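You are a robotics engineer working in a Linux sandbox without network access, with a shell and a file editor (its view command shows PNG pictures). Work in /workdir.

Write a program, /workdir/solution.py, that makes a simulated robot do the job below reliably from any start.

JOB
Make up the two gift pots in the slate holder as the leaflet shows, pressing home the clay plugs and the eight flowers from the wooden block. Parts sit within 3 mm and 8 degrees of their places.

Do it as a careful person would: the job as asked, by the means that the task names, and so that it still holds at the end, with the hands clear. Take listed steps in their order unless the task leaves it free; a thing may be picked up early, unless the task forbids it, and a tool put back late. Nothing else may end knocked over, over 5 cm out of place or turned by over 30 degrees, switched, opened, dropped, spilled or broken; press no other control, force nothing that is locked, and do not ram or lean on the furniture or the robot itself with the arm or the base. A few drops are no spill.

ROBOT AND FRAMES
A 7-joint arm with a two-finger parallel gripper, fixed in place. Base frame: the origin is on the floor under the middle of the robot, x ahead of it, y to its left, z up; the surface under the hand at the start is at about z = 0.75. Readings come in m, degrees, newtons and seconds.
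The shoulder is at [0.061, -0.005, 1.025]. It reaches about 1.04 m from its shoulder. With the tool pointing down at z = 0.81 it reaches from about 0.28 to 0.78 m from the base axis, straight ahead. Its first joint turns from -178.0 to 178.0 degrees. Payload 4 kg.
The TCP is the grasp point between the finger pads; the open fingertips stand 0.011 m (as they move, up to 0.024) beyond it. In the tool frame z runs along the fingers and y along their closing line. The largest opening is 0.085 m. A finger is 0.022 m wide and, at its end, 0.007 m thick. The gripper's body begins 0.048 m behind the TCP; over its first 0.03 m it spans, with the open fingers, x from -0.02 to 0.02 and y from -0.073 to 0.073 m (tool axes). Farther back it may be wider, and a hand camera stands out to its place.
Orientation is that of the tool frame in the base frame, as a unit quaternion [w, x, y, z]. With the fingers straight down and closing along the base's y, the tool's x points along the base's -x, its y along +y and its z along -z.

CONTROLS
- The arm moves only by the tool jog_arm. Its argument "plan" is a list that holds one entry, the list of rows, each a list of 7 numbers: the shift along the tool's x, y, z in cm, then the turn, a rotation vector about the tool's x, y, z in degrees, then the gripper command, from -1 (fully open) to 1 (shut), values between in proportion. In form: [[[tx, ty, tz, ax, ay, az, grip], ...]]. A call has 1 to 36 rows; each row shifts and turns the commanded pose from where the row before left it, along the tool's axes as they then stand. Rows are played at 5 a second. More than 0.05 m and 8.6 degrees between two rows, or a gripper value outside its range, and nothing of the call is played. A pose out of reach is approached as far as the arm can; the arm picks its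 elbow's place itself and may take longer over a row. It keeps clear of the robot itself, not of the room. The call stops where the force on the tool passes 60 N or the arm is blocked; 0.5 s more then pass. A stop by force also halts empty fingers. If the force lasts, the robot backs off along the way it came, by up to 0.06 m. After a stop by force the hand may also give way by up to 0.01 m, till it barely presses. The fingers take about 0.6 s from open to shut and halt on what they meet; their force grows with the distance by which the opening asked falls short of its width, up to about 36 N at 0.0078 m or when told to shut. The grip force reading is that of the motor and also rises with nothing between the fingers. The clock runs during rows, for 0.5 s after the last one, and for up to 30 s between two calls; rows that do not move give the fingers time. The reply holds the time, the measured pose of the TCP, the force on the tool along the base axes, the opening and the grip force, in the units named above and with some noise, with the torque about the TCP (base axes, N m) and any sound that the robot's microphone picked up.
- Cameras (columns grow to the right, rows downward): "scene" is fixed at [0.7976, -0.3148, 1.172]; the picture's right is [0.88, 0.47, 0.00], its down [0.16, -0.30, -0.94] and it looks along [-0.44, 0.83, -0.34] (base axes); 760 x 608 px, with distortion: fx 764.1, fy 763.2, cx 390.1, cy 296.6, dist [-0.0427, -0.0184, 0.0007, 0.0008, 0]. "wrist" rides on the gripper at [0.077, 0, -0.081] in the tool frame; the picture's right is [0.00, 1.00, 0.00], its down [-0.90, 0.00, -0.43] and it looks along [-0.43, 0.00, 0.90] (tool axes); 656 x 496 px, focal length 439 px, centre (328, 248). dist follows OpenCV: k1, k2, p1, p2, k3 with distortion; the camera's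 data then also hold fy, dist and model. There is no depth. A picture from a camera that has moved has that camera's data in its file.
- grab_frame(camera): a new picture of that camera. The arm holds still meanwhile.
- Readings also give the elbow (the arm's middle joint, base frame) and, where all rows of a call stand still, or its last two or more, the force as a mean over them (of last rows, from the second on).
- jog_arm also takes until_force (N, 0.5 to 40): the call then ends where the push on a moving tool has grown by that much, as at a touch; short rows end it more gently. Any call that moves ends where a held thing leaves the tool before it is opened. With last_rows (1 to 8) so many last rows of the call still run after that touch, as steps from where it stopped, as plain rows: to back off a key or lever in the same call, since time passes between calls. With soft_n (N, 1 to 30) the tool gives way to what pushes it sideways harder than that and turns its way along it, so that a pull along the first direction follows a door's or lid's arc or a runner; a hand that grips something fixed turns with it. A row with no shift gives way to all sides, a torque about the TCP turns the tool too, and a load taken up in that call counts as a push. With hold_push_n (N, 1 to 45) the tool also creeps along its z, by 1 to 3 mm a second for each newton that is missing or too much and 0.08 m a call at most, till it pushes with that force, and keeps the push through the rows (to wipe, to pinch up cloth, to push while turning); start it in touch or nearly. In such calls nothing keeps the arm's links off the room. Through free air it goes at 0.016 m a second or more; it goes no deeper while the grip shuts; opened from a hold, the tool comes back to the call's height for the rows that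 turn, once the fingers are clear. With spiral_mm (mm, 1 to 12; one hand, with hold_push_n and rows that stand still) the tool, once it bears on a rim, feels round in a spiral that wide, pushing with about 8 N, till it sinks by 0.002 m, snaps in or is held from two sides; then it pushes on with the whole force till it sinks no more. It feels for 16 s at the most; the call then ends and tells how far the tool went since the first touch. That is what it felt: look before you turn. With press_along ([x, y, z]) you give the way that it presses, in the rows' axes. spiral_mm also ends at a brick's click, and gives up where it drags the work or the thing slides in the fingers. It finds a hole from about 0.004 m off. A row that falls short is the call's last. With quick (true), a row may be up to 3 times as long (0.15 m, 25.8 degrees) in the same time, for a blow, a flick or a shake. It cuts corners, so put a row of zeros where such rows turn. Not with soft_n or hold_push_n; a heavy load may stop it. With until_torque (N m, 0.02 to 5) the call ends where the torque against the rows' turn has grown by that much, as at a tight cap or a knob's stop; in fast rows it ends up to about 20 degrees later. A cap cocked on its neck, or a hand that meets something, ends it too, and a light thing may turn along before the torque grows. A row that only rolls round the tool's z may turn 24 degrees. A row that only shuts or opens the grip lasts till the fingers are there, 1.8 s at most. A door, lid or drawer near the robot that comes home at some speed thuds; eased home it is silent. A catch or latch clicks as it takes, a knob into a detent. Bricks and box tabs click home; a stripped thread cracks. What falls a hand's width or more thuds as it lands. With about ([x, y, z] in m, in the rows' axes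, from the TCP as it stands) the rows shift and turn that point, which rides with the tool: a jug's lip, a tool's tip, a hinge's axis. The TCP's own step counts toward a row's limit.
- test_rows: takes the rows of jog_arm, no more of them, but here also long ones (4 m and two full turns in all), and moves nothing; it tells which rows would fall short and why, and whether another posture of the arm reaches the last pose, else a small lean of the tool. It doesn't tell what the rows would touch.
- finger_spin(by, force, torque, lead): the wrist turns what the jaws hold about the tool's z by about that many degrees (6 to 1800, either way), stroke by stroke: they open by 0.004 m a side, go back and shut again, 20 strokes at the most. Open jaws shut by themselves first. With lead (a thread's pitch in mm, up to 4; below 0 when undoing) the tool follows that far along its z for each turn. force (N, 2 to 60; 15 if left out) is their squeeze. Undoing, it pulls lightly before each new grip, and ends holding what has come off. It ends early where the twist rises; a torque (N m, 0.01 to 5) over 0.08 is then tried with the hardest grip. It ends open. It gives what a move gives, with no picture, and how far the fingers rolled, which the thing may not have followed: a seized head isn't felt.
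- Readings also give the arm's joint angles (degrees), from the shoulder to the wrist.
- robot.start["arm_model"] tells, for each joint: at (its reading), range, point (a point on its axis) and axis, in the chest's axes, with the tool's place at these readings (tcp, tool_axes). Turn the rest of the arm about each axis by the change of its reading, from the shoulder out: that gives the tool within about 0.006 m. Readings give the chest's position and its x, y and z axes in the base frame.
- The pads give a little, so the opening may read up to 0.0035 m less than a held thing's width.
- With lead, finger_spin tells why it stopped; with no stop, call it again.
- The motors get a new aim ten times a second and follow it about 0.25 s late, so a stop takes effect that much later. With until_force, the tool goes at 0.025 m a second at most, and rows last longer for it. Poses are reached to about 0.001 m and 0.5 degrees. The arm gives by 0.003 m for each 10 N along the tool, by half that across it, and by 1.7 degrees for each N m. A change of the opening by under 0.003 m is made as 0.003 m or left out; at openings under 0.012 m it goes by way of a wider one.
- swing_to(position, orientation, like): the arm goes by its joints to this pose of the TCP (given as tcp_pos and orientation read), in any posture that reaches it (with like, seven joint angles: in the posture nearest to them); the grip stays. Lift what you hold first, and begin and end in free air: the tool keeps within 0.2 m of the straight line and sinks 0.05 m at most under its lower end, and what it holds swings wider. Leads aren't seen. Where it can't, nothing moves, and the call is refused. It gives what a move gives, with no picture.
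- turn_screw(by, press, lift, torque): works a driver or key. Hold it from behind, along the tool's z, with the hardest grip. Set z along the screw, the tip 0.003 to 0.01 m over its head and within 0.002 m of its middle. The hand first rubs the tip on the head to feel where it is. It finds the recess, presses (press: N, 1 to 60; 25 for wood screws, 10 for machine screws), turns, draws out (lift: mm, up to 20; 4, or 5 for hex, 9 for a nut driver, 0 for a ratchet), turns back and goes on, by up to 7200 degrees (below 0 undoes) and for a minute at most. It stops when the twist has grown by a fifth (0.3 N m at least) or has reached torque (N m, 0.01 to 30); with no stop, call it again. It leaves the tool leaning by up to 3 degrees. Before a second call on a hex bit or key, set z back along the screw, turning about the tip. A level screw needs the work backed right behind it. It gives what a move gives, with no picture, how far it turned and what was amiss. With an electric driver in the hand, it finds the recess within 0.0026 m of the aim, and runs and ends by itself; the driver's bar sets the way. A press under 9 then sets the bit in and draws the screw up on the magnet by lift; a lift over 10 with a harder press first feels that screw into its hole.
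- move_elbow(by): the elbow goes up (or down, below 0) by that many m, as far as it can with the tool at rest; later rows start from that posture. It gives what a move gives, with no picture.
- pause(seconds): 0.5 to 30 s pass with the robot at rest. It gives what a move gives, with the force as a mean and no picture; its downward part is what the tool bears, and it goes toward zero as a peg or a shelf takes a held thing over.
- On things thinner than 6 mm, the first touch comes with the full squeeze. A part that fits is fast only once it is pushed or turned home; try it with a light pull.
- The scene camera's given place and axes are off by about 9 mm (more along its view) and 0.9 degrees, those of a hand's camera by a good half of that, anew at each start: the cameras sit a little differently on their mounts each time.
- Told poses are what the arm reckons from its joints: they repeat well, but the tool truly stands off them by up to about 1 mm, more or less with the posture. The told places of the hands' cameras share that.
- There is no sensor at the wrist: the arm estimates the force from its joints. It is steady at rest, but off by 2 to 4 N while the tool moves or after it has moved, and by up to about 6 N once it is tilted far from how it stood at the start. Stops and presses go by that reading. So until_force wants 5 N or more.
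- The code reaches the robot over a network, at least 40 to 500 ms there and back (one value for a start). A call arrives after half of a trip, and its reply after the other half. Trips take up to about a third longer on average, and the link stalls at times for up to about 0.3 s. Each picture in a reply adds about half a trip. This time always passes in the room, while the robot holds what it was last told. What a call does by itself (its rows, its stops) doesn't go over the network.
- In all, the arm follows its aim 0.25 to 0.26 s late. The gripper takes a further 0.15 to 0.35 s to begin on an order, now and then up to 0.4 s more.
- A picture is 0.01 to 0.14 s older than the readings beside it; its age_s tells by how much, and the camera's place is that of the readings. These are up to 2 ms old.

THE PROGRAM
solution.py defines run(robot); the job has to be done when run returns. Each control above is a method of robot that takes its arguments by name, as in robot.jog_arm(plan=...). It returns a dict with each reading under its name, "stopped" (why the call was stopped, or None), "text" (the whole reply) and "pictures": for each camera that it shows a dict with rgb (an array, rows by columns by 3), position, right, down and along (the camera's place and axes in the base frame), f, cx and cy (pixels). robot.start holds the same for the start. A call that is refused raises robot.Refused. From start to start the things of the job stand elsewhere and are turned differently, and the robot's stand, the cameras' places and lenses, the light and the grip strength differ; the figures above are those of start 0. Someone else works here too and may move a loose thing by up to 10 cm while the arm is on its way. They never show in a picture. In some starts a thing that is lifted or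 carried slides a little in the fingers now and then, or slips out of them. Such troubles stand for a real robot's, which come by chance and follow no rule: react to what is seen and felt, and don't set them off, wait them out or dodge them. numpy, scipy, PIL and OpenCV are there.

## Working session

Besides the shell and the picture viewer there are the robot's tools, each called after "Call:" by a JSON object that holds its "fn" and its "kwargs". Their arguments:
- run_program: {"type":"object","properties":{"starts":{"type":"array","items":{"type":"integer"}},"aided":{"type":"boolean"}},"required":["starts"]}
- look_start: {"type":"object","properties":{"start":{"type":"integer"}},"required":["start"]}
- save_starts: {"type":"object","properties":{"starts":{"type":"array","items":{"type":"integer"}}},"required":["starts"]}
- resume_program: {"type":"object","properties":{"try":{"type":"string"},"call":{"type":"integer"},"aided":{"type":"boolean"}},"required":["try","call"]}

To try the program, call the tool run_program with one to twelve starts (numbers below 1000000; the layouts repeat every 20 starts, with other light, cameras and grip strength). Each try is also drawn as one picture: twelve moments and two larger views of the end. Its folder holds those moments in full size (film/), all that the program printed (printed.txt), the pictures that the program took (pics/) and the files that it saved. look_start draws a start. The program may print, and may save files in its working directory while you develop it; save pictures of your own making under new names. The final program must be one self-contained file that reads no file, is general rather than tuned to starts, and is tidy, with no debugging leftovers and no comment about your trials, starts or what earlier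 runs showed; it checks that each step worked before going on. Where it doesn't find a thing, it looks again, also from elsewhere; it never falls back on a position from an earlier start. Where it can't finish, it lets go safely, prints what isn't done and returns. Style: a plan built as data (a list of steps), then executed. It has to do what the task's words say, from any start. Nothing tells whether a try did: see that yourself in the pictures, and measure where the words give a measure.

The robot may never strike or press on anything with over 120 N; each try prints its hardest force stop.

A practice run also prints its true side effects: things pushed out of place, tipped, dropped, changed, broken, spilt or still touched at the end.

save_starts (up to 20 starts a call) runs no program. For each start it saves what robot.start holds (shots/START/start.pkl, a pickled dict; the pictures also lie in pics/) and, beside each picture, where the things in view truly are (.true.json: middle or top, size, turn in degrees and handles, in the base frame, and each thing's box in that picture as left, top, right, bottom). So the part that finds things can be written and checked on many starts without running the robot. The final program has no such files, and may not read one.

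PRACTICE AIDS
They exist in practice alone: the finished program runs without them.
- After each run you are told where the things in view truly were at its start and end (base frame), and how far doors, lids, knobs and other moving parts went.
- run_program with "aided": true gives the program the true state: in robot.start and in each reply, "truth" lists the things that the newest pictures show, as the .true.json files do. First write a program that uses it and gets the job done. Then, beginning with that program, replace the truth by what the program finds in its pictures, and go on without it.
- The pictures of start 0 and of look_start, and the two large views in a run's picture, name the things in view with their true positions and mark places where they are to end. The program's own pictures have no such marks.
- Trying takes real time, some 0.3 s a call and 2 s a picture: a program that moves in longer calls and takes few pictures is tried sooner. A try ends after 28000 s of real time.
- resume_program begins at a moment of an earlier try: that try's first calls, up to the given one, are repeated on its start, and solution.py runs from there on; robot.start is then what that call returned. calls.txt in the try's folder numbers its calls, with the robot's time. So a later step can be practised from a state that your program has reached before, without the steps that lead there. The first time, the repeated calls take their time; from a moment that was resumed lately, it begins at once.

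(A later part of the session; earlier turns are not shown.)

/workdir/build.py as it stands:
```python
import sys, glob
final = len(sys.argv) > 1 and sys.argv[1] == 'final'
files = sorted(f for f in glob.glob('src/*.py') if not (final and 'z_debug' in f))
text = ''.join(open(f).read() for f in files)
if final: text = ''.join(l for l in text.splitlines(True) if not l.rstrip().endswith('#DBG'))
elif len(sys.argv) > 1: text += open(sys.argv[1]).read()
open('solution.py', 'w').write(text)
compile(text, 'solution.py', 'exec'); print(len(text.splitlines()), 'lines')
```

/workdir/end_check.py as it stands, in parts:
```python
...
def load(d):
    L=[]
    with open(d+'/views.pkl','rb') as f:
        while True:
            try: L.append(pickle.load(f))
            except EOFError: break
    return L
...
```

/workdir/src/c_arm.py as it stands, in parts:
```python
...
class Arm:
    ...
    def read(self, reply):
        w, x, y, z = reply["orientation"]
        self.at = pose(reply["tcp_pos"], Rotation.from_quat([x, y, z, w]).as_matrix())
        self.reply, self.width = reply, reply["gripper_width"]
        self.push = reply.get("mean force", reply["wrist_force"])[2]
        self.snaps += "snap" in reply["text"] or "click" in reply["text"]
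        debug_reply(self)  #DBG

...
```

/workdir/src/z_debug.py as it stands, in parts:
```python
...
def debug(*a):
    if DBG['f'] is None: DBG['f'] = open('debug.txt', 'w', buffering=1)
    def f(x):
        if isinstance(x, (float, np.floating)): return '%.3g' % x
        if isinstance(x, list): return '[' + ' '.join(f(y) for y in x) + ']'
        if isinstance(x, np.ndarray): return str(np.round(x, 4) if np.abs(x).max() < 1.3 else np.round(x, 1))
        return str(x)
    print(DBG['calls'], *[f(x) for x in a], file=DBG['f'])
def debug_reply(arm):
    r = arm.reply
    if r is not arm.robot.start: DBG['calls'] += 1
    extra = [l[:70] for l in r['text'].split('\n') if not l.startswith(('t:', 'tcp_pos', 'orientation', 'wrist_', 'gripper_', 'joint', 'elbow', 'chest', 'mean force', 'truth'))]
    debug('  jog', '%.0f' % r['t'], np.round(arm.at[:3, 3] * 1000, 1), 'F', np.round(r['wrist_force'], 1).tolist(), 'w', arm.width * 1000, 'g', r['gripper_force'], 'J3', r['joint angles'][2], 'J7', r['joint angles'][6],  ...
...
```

Call:
{"fn": "resume_program", "kwargs": {"try": "023_start80", "call": 132, "aided": true}}

```text
start 80: the program ran to its end; ended at 496 s after 100 calls; force stops 0; side effects: none; picture: runs/024_start80/film.png
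truly, at the start (base frame, m): slate pot holder middle [0.554, 0.44, 0.774], turned -6.0 degrees; white gift pot middle [0.122, 0.634, 0.776], turned -173.0 degrees; blue gift pot middle [0.254, 0.657, 0.786], turned 122.0 degrees; green clay plug middle [0.288, 0.454, 0.788], turned -130.0 degrees; wired bunny tail middle [0.569, 0.208, 0.801], turned -44.0 degrees; wired bunny tail middle [0.647, 0.203, 0.801], turned -44.0 degrees; wired bunny tail middle [0.638, 0.281, 0.801], turned -44.0 degrees; wired cotton boll middle [0.715, 0.275, 0.815], turned -43.0 degrees; brown clay plug middle [0.305, 0.754, 0.788], turned 83.0 degrees; wired statice sprig middle [0.613, 0.167, 0.798], turned -44.0 degrees; wired statice sprig middle [0.603, 0.244, 0.798], turned -44.0 degrees; wired statice sprig middle [0.681, 0.239, 0.798], turned -44.0 degrees; wired straw flower middle [0.671, 0.316, 0.814], turned -44.0 degrees; flower block middle [0.642, 0.242, 0.771], turned -44.0 degrees; grey project board middle [0.461, 0.414, 0.754], turned -44.0 degrees
truly, at the end (base frame, m): slate pot holder middle [0.554, 0.44, 0.774], turned -6.0 degrees; white gift pot middle [0.503, 0.446, 0.796], turned 66.0 degrees; blue gift pot middle [0.607, 0.434, 0.796], turned 89.0 degrees; green clay plug middle [0.503, 0.446, 0.802], turned -107.0 degrees; wired bunny tail middle [0.57, 0.207, 0.801], turned -44.0 degrees; wired bunny tail middle [0.526, 0.371, 0.763], turned 62.0 degrees; wired bunny tail middle [0.639, 0.279, 0.801], turned -44.0 degrees; wired cotton boll middle [0.717, 0.274, 0.815], turned -44.0 degrees; brown clay plug middle [0.607, 0.434, 0.802], turned -6.0 degrees; wired statice sprig middle [0.612, 0.165, 0.798], turned -44.0 degrees; wired statice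 sprig middle [0.604, 0.243, 0.798], turned -44.0 degrees; wired statice sprig middle [0.682, 0.237, 0.798], turned -44.0 degrees; wired straw flower middle [0.674, 0.316, 0.814], turned -44.0 degrees; grey project board middle [0.461, 0.414, 0.754], turned -44.0 degrees; gift pot pair leaflet middle [0.682, 0.612, 0.883], turned -45.0 degrees; flower block middle [0.643, 0.24, 0.771], turned -44.0 degrees
bunny tail into the green plug, front: the bunny tail slipped out of the fingers
bunny tail into the green plug, front: the bunny tail does not stand in its hole
bunny tail into the green plug, front: something is in the way to the bunny tail
bunny tail into the green plug, front: something is in the way to the bunny tail
bunny tail into the green plug, front: something is in the way to the bunny tail
bunny tail into the green plug, front: something is in the way to the bunny tail
Not done: ['bunny tail into the green plug, front', 'bunny tail into the green plug, back left', 'bunny tail into the green plug, back right', 'statice into the brown plug, front', 'statice into the brown plug, back left', 'statice into the brown plug, back right', 'cotton boll into the green plug, middle', 'straw flower into the brown plug, middle']
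```

```bash
cd /workdir; cut -c1-220 runs/024_start80/debug.txt | head -130
```

```text
0   jog 293 [602.  432.6 902.9] F [0.6 0.1 1.2] w 0 g 31.1 J3 20.6 J7 -35.4 taken
132 ===== bunny tail into the green plug, front
133   jog 295 [601.9 432.5 903. ] F [0.1 0.2 2] w 32.8 g 0.2 J3 20.6 J7 -35.4
133 choose [0.6479 0.2031 0.84  ] roll -4.06 lean 0.000115 gap 0.0235 cost 0.389
134   jog 299 [648.1 203.3 931. ] F [-1.9 -0.4 -0.1] w 32.8 g 0.1 J3 13 J7 1.5
135   direct 0.888 searched 0.78
135 fit flower block [0.6427 0.2415 0.7705] yaw 136.6 tilt 0.0 score 0.888 err [0.7 -0.5 -0.5] 0.648 0
136   jog 301 [647.4 203.  889.7] F [-0.1 -0.7 2.4] w 32.8 g 0.1 J3 14.2 J7 2.7
137   jog 304 [647.  202.8 840.3] F [-1.3 -1.1 -0.1] w 32.8 g 0 J3 13.6 J7 2.7
138   jog 307 [647.2 202.7 841.1] F [-2.1 -1.3 1.3] w 13.6 g 22.6 J3 13.6 J7 2.7
139   jog 309 [647.5 202.9 868.2] F [0.1 -0.3 -1.1] w 13.6 g 22.6 J3 13.7 J7 2.3
140 hold bunny tail [0.6 -0.1 78.1] change [0 0 0] 0.000115 truth in hand [0.8 -0 41.2] mine [0.4 -0 41.6] tilt 1
140 choose [0.5017 0.4281 0.8931] roll -4.49 lean 0.000115 gap 0.0468 cost 0.0232
141   jog 313 [ 575.4  361.2 1001. ] F [0.3 -0.5 0.2] w 13.6 g 22.9 J3 13 J7 -15.8
141 PRACTICE DROP at [0.5762 0.3611 0.8455]
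142   jog 315 [ 575.5  361.2 1001. ] F [0.2 -0.4 0.2] w 39.6 g 0 J3 13 J7 -15.8 heard: thud
143   jog 317 [ 575.5  361.2 1001. ] F [0.3 -0.4 0.2] w 5.6 g 0 J3 13 J7 -15.8
143 SETBACK the bunny tail slipped out of the fingers
144   jog 318 [ 575.5  361.2 1001. ] F [0.3 -0.6 0.2] w 25.6 g 0 J3 13 J7 -15.8
145   jog 320 [ 575.5  361.2 1001. ] F [0.3 -0.5 0.2] w 25.6 g 0.2 J3 13 J7 -15.8
145 ===== bunny tail into the green plug, front
145 choose [0.6087 0.2324 1.0529] roll -7.95 lean 25 gap 0.195 cost 0.101
146   jog 323 [ 608.7  231.9 1053.1] F [0.3 -2.2 2.3] w 25.6 g 0 J3 17.8 J7 -4.7
147   direct 0.882 searched 0.882
147 fit flower block [0.6434 0.2416 0.7706] yaw 136.6 tilt 0.0 score 0.882 err [1.4 -0.4 -0.4] 0.638 0
147 rack [cot sta sta str bun sta bun]
147 choose [0.5451 0.3436 1.0529] roll -5.31 lean 25 gap 0.204 cost 0.0395
148   jog 327 [ 545.6  343.9 1053.1] F [-0.3 -2.4 2.5] w 25.6 g 0.1 J3 11.7 J7 -3.3
149 find bunny tail [0.773 0.771 0.77]
150   jog 329 [ 545.6  344.  1052.3] F [-1.9 -2.2 2.3] w 35.6 g 0.1 J3 11.7 J7 -3.3
150 choose [0.5998 0.3056 0.7851] roll 84.2 lean 16 gap 0.00321 cost 10.1
151   jog 335 [600.  305.8 855.5] F [-0.3 0.3 -1.5] w 35.6 g 0.1 J3 0.5 J7 71.3
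152   direct 0.697 searched 0.685
152 fit bunny tail [0.5912 0.3242 0.7635] yaw -66.9 tilt 85.0 score 0.697 err [1.2 -0.8 0.5] 17.1 85
153   jog 337 [593.4 317.8 833.9] F [-1.8 0.4 -1.3] w 35.6 g 0.2 J3 0.6 J7 69.1
154   jog 340 [598.5 305.3 785. ] F [-1.6 0.7 0.4] w 35.6 g 0.3 J3 0.7 J7 68.5
155   jog 343 [599.5 305.3 785.8] F [-1.5 -1.3 5.1] w 13.2 g 24.2 J3 0.8 J7 68.4
156   jog 344 [599.5 304.7 804.6] F [-1.2 -1 0.9] w 13.2 g 24.1 J3 0.6 J7 68.9
156 choose [0.209  0.6986 0.8092] roll -121 lean 55.2 gap 0.012 cost 10.6
156 choose [0.2339 0.6738 0.9529] roll 59.5 lean 25 gap 0.152 cost 0.418
157   jog 350 [233.6 674.1 955.1] F [0.7 -2.9 -1.2] w 12.8 g 24.9 J3 -22.3 J7 66.7
158 hold bunny tail [61.9 0 8.6] change [0 0 0] 0.000115 truth in hand [28.2 2.8 15.7] mine [26 0 15.7] tilt 125
158 swivel 101 0 [0.207  0.6959 0.809 ] [0.1997 0.7027 0.809 ] [0.2265 0.6776 0.8354] 55.2
159   jog 355 [222.8 681.7 933.8] F [-0.4 -0.4 0.5] w 12.8 g 24.2 J3 1 J7 2 out of reach, approached as far as the arm can: row 13 (row 13: joint 
160   jog 356 [223.4 683.7 930.5] F [-1.1 -2 0.5] w 12.8 g 24.6 J3 1.8 J7 2.1 out of reach, approached as far as the arm can: row 2 (row 2: joint 4 
161   jog 357 [223.1 682.3 929.1] F [-1.2 0.1 -0.4] w 12.8 g 24.3 J3 3.2 J7 0.7 out of reach, approached as far as the arm can: row 1 (row 1: joint 4 
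162   jog 359 [222.2 681.5 928.1] F [1.1 -0.3 0.7] w 12.8 g 24.4 J3 2.9 J7 -0.3 out of reach, approached as far as the arm can: row 1 (row 1: joint 4 
163   jog 362 [221.6 678.2 962.1] F [1.7 -0.7 -0.3] w 12.8 g 25 J3 0.5 J7 1.5
164   jog 364 [221.6 678.9 981.9] F [-0.2 -1.1 0.4] w 12.8 g 25.3 J3 0.8 J7 1.6
164 choose [0.501  0.4276 0.8971] roll -4.5 lean 0.000115 gap 0.0508 cost 0.0419
164 choose [0.476  0.4026 1.    ] roll -4.45 lean 0.000115 gap 0.146 cost 0.24
165   jog 368 [ 475.3  401.9 1000.7] F [0.4 -0.6 1.8] w 12.8 g 23.8 J3 13.6 J7 0.9
166 hold bunny tail [1.5 0 82.1] change [0 0 0] 0.000115 truth in hand [27.8 3.4 17.8] mine [1.5 0 45.6] tilt 100
166 tip [322.3 233.9] [  25.  -114.9] gain 75.6 level 0.264
166 hold bunny tail [53 8.5 53.2] change [51.4 8.5 -28.9] 58 truth in hand [27.8 3.4 17.8] mine [22.4 3.4 33.8] tilt 100
166 choose [0.5124 0.418  0.8891] roll -82.3 lean 56.5 gap 0.0269 cost 0.8
167   jog 372 [490.3 408.2 977. ] F [-0.6 -2.1 1.2] w 12.8 g 24.9 J3 -20.2 J7 -38.4 out of reach, approached as far as the arm can: row 10 (row 10: joint 
168   jog 373 [490.8 408.2 973.6] F [0.8 0.8 0.1] w 12.8 g 24.8 J3 -21.1 J7 -42.2 out of reach, approached as far as the arm can: row 2 (row 2: joint 6 
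169 hold bunny tail [53 8.5 53.2] change [0 0 0] 0.000115 truth in hand [28.2 3.6 17.5] mine [22.4 3.4 33.8] tilt 72
169   direct 0.881 searched 0.843
169 fit green plug [0.5034 0.4443 0.8024] yaw -5.1 tilt 0.0 score 0.881 err [0.4 0.3 0.4] 0.892 0
170   jog 377 [512.3 418.8 912.7] F [1.8 -1 -1] w 12.8 g 24.3 J3 -40.5 J7 -62.9
171 hold bunny tail [53 8.5 53.2] change [0 0 0] 0.000115 truth in hand [28.6 3.3 17.7] mine [22.4 3.4 33.8] tilt 43
171   direct 0.842 searched 0.838
171 fit green plug [0.5031 0.4446 0.802 ] yaw -5.5 tilt 0.0 score 0.842 err [0.1 0.6 0] 0.523 0
171 aim [ -1.1   1.3 -22. ]
172   jog 379 [512.2 419.6 910.1] F [1.7 -0.6 -1] w 12.8 g 24.5 J3 -40.5 J7 -62.7
173   jog 382 [512.2 419.3 890.8] F [0.7 -0.7 -0.3] w 12.8 g 24.6 J3 -40 J7 -61.3
174   jog 384 [512.1 419.3 890. ] F [1.1 -0.8 -1.3] w 12.8 g 25.1 J3 -40 J7 -61.3
175   jog 385 [511.8 419.2 888.3] F [0.2 -1 -1.2] w 12.8 g 24.6 J3 -39.7 J7 -61.2
176   jog 386 [512.1 419.5 886.9] F [0.2 -1.4 -1.1] w 12.8 g 25.1 J3 -39.9 J7 -61
176 depth 17.6 snap 0
177   jog 388 [512.1 419.4 886.9] F [0.2 -1.5 -1] w 26 g 0.1 J3 -39.9 J7 -61
178   jog 390 [512.4 419.1 957.2] F [2.8 -1.6 -1.2] w 26 g 0.1 J3 -40.4 J7 -65.8
179 head 0
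179 SETBACK the bunny tail does not stand in its hole
180   jog 393 [512.4 419.  956.9] F [2.7 -1.6 -1.2] w 46 g 0.1 J3 -40.4 J7 -65.7
181   jog 394 [512.4 419.  956.9] F [2.7 -1.6 -1.2] w 46 g 0 J3 -40.4 J7 -65.7
181 ===== bunny tail into the green plug, front
182   jog 396 [512.3 419.1 957.1] F [2.3 0.5 0.6] w 46 g 0 J3 -15.5 J7 -57.6 out of reach, approached as far as the arm can: row 1
182 choose [0.6186 0.2665 1.0529] roll -70.5 lean 25 gap 0.175 cost 0.41
183   jog 400 [ 619.7  267.1 1052.3] F [0.5 2.6 1] w 46 g 0 J3 17 J7 -77.6
184   direct 0.909 searched 0.908
184 fit flower block [0.6441 0.2397 0.7704] yaw 136.1 tilt 0.0 score 0.909 err [1.1 -0.3 -0.6] 0.14 0
184 rack [cot sta sta str bun sta bun]
184 choose [0.2562 0.4856 1.0529] roll -53 lean 25 gap 0.292 cost 0.352
185   jog 405 [ 255.4  485.  1051.8] F [0.6 -0.8 1.6] w 46 g 0.1 J3 -1.4 J7 -75.7
186 find bunny tail [0.645 0]
187   jog 408 [ 255.4  485.  1051.8] F [0.8 -1.3 2.1] w 36 g 0.1 J3 -1.5 J7 -75.2
187 choose [0.5054 0.3843 0.783 ] roll -71.3 lean 0.000115 gap 0 cost 30.4
188   jog 412 [505.  383.2 852.7] F [-0.2 -1.6 0.5] w 36 g 0.1 J3 3.1 J7 -69.7
189   direct 0.701 searched 0.695
189 fit bunny tail [0.5262 0.3712 0.7632] yaw 150.2 tilt 85.0 score 0.701 err [0.2 0.2 0.2] 28.2 85
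190   jog 414 [504.2 383.4 833.3] F [-1.2 0.6 -0.1] w 36 g 0.1 J3 2.8 J7 -68.8
191   jog 416 [504.2 384.  812. ] F [-0.4 -1.2 2.5] w 36 g 0 J3 2.7 J7 -68.5 stopped in row 9: the force on the tool changed by as much as was aske
191 SETBACK something is in the way to the bunny tail
192   jog 418 [504.6 382.7 812.2] F [-0.3 -1.1 1.8] w 55.6 g 0.1 J3 2.7 J7 -68.4
193   jog 421 [505.4 384.5 949.6] F [-1 0.2 0.5] w 56 g 0 J3 3.3 J7 -68.8
193 ===== bunny tail into the green plug, front
193 choose [0.6193 0.2646 1.0529] roll -70.3 lean 25 gap 0.176 cost 0.352
194   jog 424 [ 619.6  265.7 1053.6] F [-0.8 -1.4 -0.8] w 56 g 0.1 J3 17.2 J7 -77.6
195   direct 0.909 searched 0.909
195 fit flower block [0.6442 0.2398 0.7708] yaw 136.0 tilt 0.0 score 0.909 err [1.2 -0.2 -0.2] 0.0444 0
195 rack [cot sta sta str bun sta bun]
195 choose [0.5273 0.3707 1.0529] roll -68.4 lean 25 gap 0.209 cost 0.352
196   jog 428 [ 527.7  370.6 1052.2] F [-2.8 -1.2 1.7] w 56 g 0.2 J3 13.8 J7 -79.3
197 find bunny tail [0.738 0.737 0]
198   jog 430 [ 527.   370.6 1051.8] F [-1.8 0.5 1.7] w 36 g 0.1 J3 13.8 J7 -79.4
198 choose [0.5043 0.3837 0.7829] roll -70.8 lean 0.000115 gap 0 cost 30.4
199   jog 433 [504.8 382.8 853.5] F [-0.1 -0.2 -0.1] w 36 g 0.1 J3 3 J7 -69.2
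200   direct 0.637 searched 0.637
200 fit bunny tail [0.5258 0.3718 0.7634] yaw 149.8 tilt 85.0 score 0.637 err [-0.2 0.8 0.4] 27.8 85
201   jog 435 [504.3 383.8 832.8] F [-1.6 -0.1 0.8] w 36 g 0.2 J3 3.1 J7 -69.1
202   jog 437 [505.2 383.6 817.4] F [0.3 -2.3 -0.6] w 36 g 0.1 J3 3.1 J7 -69 stopped in row 7: the force on the tool changed by as much as was aske
202 SETBACK something is in the way to the bunny tail
203   jog 439 [504.8 383.6 817.7] F [0.9 -1.1 1.2] w 55.6 g 0.1 J3 3 J7 -68.9
204   jog 442 [503.6 383.7 950. ] F [0 0 0] w 56 g 0.1 J3 3.5 J7 -69.2
204 ===== bunny tail into the green plug, front
204 choose [0.6194 0.2647 1.0529] roll -70.3 lean 25 gap 0.175 cost 0.354
205   jog 445 [ 619.3  265.2 1053. ] F [-0.6 -0.3 1.1] w 56 g 0 J3 17.4 J7 -78
206   direct 0.921 searched 0.921
206 fit flower block [0.6443 0.2397 0.7705] yaw 136.1 tilt 0.0 score 0.921 err [1.3 -0.3 -0.5] 0.0761 0
206 rack [cot sta sta str bun sta bun]
206 choose [0.5221 0.3535 1.0529] roll -37.4 lean 25 gap 0.208 cost 0.352
207   jog 449 [ 521.9  353.6 1053. ] F [1.8 -0.7 1.6] w 56 g 0 J3 5.2 J7 -52.6
208 find bunny tail [0.698 0.697 0]
209   jog 451 [ 521.9  353.5 1053.1] F [-0.3 -0.2 2.7] w 36 g 0.1 J3 5 J7 -52.1
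209 choose [0.5054 0.3834 0.7829] roll -70.9 lean 0.000115 gap 0 cost 30.5
210   jog 455 [505.5 383.3 852.9] F [-0.5 -1.8 -0.3] w 36 g 0.2 J3 3.7 J7 -68.5
211   direct 0.668 searched 0.668
```

View /workdir/runs/024_start80/film.png

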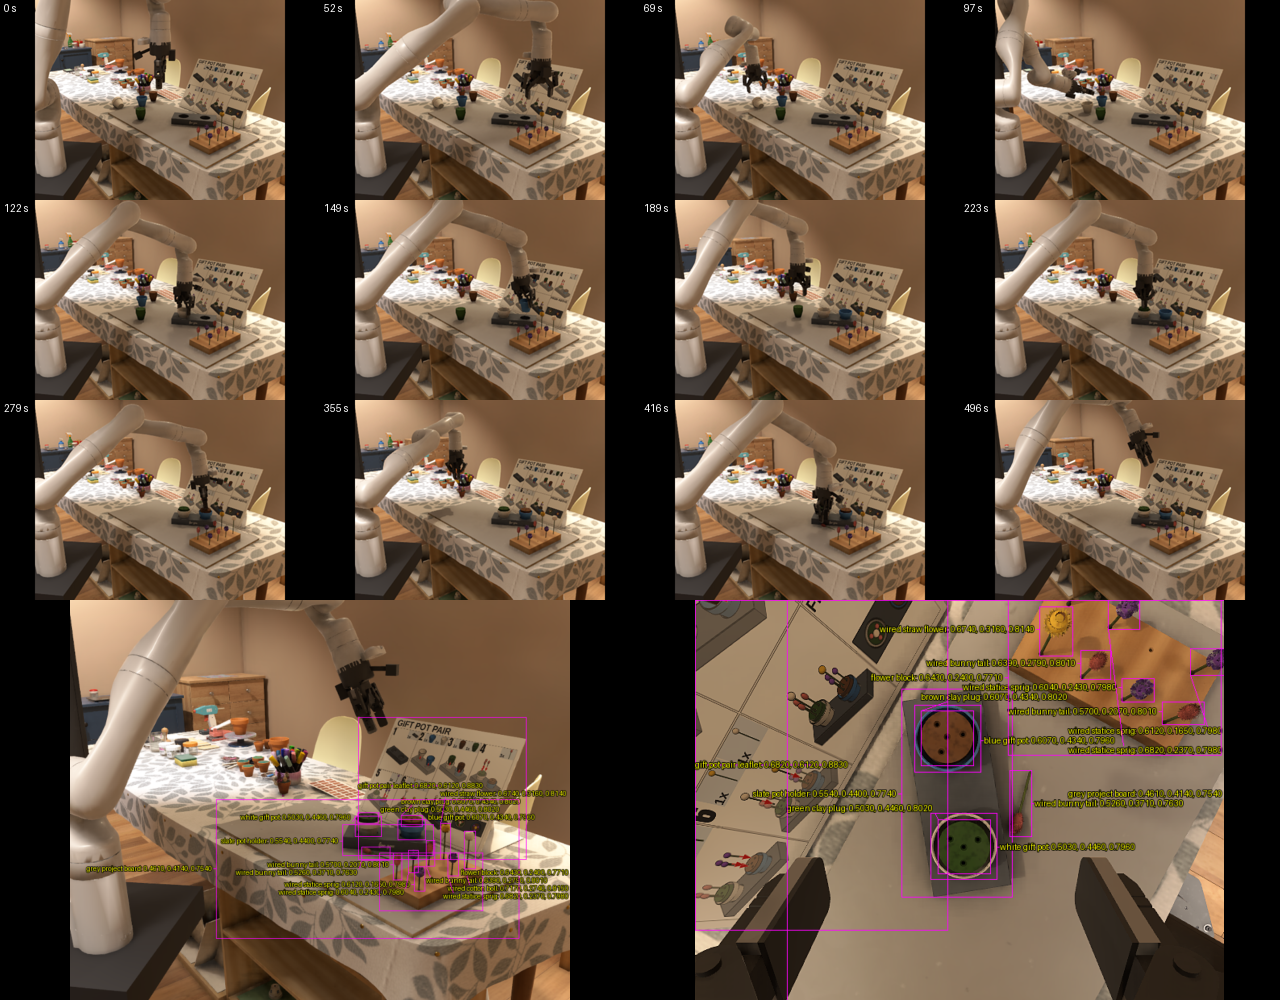

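```bash
cd /workdir; cat > drift.py <<'E'
import sys,re,glob,numpy as np
from end_check import load
for d in sorted(sum([glob.glob(f'runs/{a}_*') for a in sys.argv[1:]],[])):
    txt=open(d+'/debug.txt').read()
    marks=[(int(m.group(1)),m.group(2)) for m in re.finditer(r'(\d+) ===== (.*)',txt)]
    L=load(d); out={'green':[],'brown':[]}
    for n,name in marks+[(99999,'end')]:
        tr=[l for l in L if l[0]<=n]
        if not tr: continue
        tr=tr[-1][3]
        H=[t for t in tr if t['name'].startswith('slate')]
        for k,x in (('green',-52),('brown',52)):
            P=[t for t in tr if t['name'].startswith(k+' clay')]
            if H and P and P[0]['centre'][2]>0.795:
                a=np.radians(H[0]['yaw']); R=np.array([[np.cos(a),np.sin(a)],[-np.sin(a),np.cos(a)]])
                e=R@np.subtract(P[0]['centre'],H[0]['centre'])[:2]*1000-[x,0]
                s='%+d/%.1f'%((P[0]['yaw']-H[0]['yaw']+60)%120-60,np.hypot(*e))
                if not out[k] or out[k][-1]!=s: out[k].append(s)
    print(d[5:],'G',*out['green'],'| B',*out['brown'])
E
python3 drift.py 017 018 019 023; grep "row 1[03]" runs/024_start80/debug.txt | head -2; grep -A3 "^159\|^160" runs/024_start80/calls.txt | head; sed -n 1,3p runs/024_start80/calls.txt
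```

```text
017_start66 G -1/0.9 -1/1.8 +1/1.8 +0/1.8 +1/2.8 | B +0/0.6 +0/2.0 -1/2.0 -1/1.3 -2/1.3
018_start67 G +2/1.6 +2/1.1 +3/1.6 +2/1.1 | B +0/2.1 +0/2.7
019_start68 G -2/1.4 -1/2.0 -2/2.0 +0/2.0 | B +0/1.2 -1/1.2 +0/1.2
019_start69 G +0/0.8 +0/1.1 -1/0.8 -2/0.3 | B +1/0.8 +1/1.1 +0/1.1 +1/0.8
019_start70 G -1/1.8 +1/1.8 +0/1.8 +0/2.4 | B +0/2.4 +0/1.4 +2/1.8 +1/1.8
019_start71 G +0/1.0 -1/1.0 -2/1.0 -1/1.0 | B +2/1.0 +1/1.0 +1/1.4 -1/1.4 +0/1.4
019_start72 G +1/1.4 +2/1.4 +1/1.1 | B +1/0.1 -4/2.2 -3/1.9
019_start74 G +0/1.0 +0/2.0 +0/1.0 -3/1.5 -3/1.0 | B +0/1.5 +1/1.5 +1/1.1 +0/1.5 +1/1.1
019_start75 G -2/0.9 -2/0.6 -1/1.5 -1/0.6 -2/0.6 -3/0.6 | B +2/0.6 +0/1.9 +1/1.3 +1/1.9
019_start76 G +0/0.4 +0/0.7 -1/0.4 +1/1.3 | B +0/0.7 +0/1.0 -1/1.8 +0/1.8 +0/1.0
019_start77 G -1/1.0 +0/1.0 -1/1.0 -1/0.9 +0/1.0 +0/0.9 +0/1.0 | B +0/1.3 +0/2.3 +1/2.3
019_start78 G +0/0.5 -2/0.5 | B +0/1.2 -1/1.2
019_start79 G +0/0.7 +0/0.4 +1/0.4 | B +1/0.4 +2/0.9 +1/0.4 +2/0.9
019_start80 G | B
023_start80 G +0/1.8 +0/1.6 +3/1.8 +0/1.8 -2/1.8 -3/1.8 | B +0/1.4 -2/2.4 -3/1.4 -1/2.3 +0/2.4
159   jog 355 [222.8 681.7 933.8] F [-0.4 -0.4 0.5] w 12.8 g 24.2 J3 1 J7 2 out of reach, approached as far as the arm can: row 13 (row 13: joint 
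167   jog 372 [490.3 408.2 977. ] F [-0.6 -2.1 1.2] w 12.8 g 24.9 J3 -20.2 J7 -38.4 out of reach, approached as far as the arm can: row 10 (row 10: joint 
159 354.7 s jog_arm
160 356.2 s jog_arm
161 357.4 s jog_arm
162 358.6 s jog_arm
163 362.4 s jog_arm
1 3.2 s jog_arm
2 9.2 s jog_arm
3 9.4 s grab_frame
```

```bash
cd /workdir; sed -i 's/extra = \[l\[:70\]/extra = [l[:170]/' src/z_debug.py; python3 build.py
```

```text
1386 lines
```

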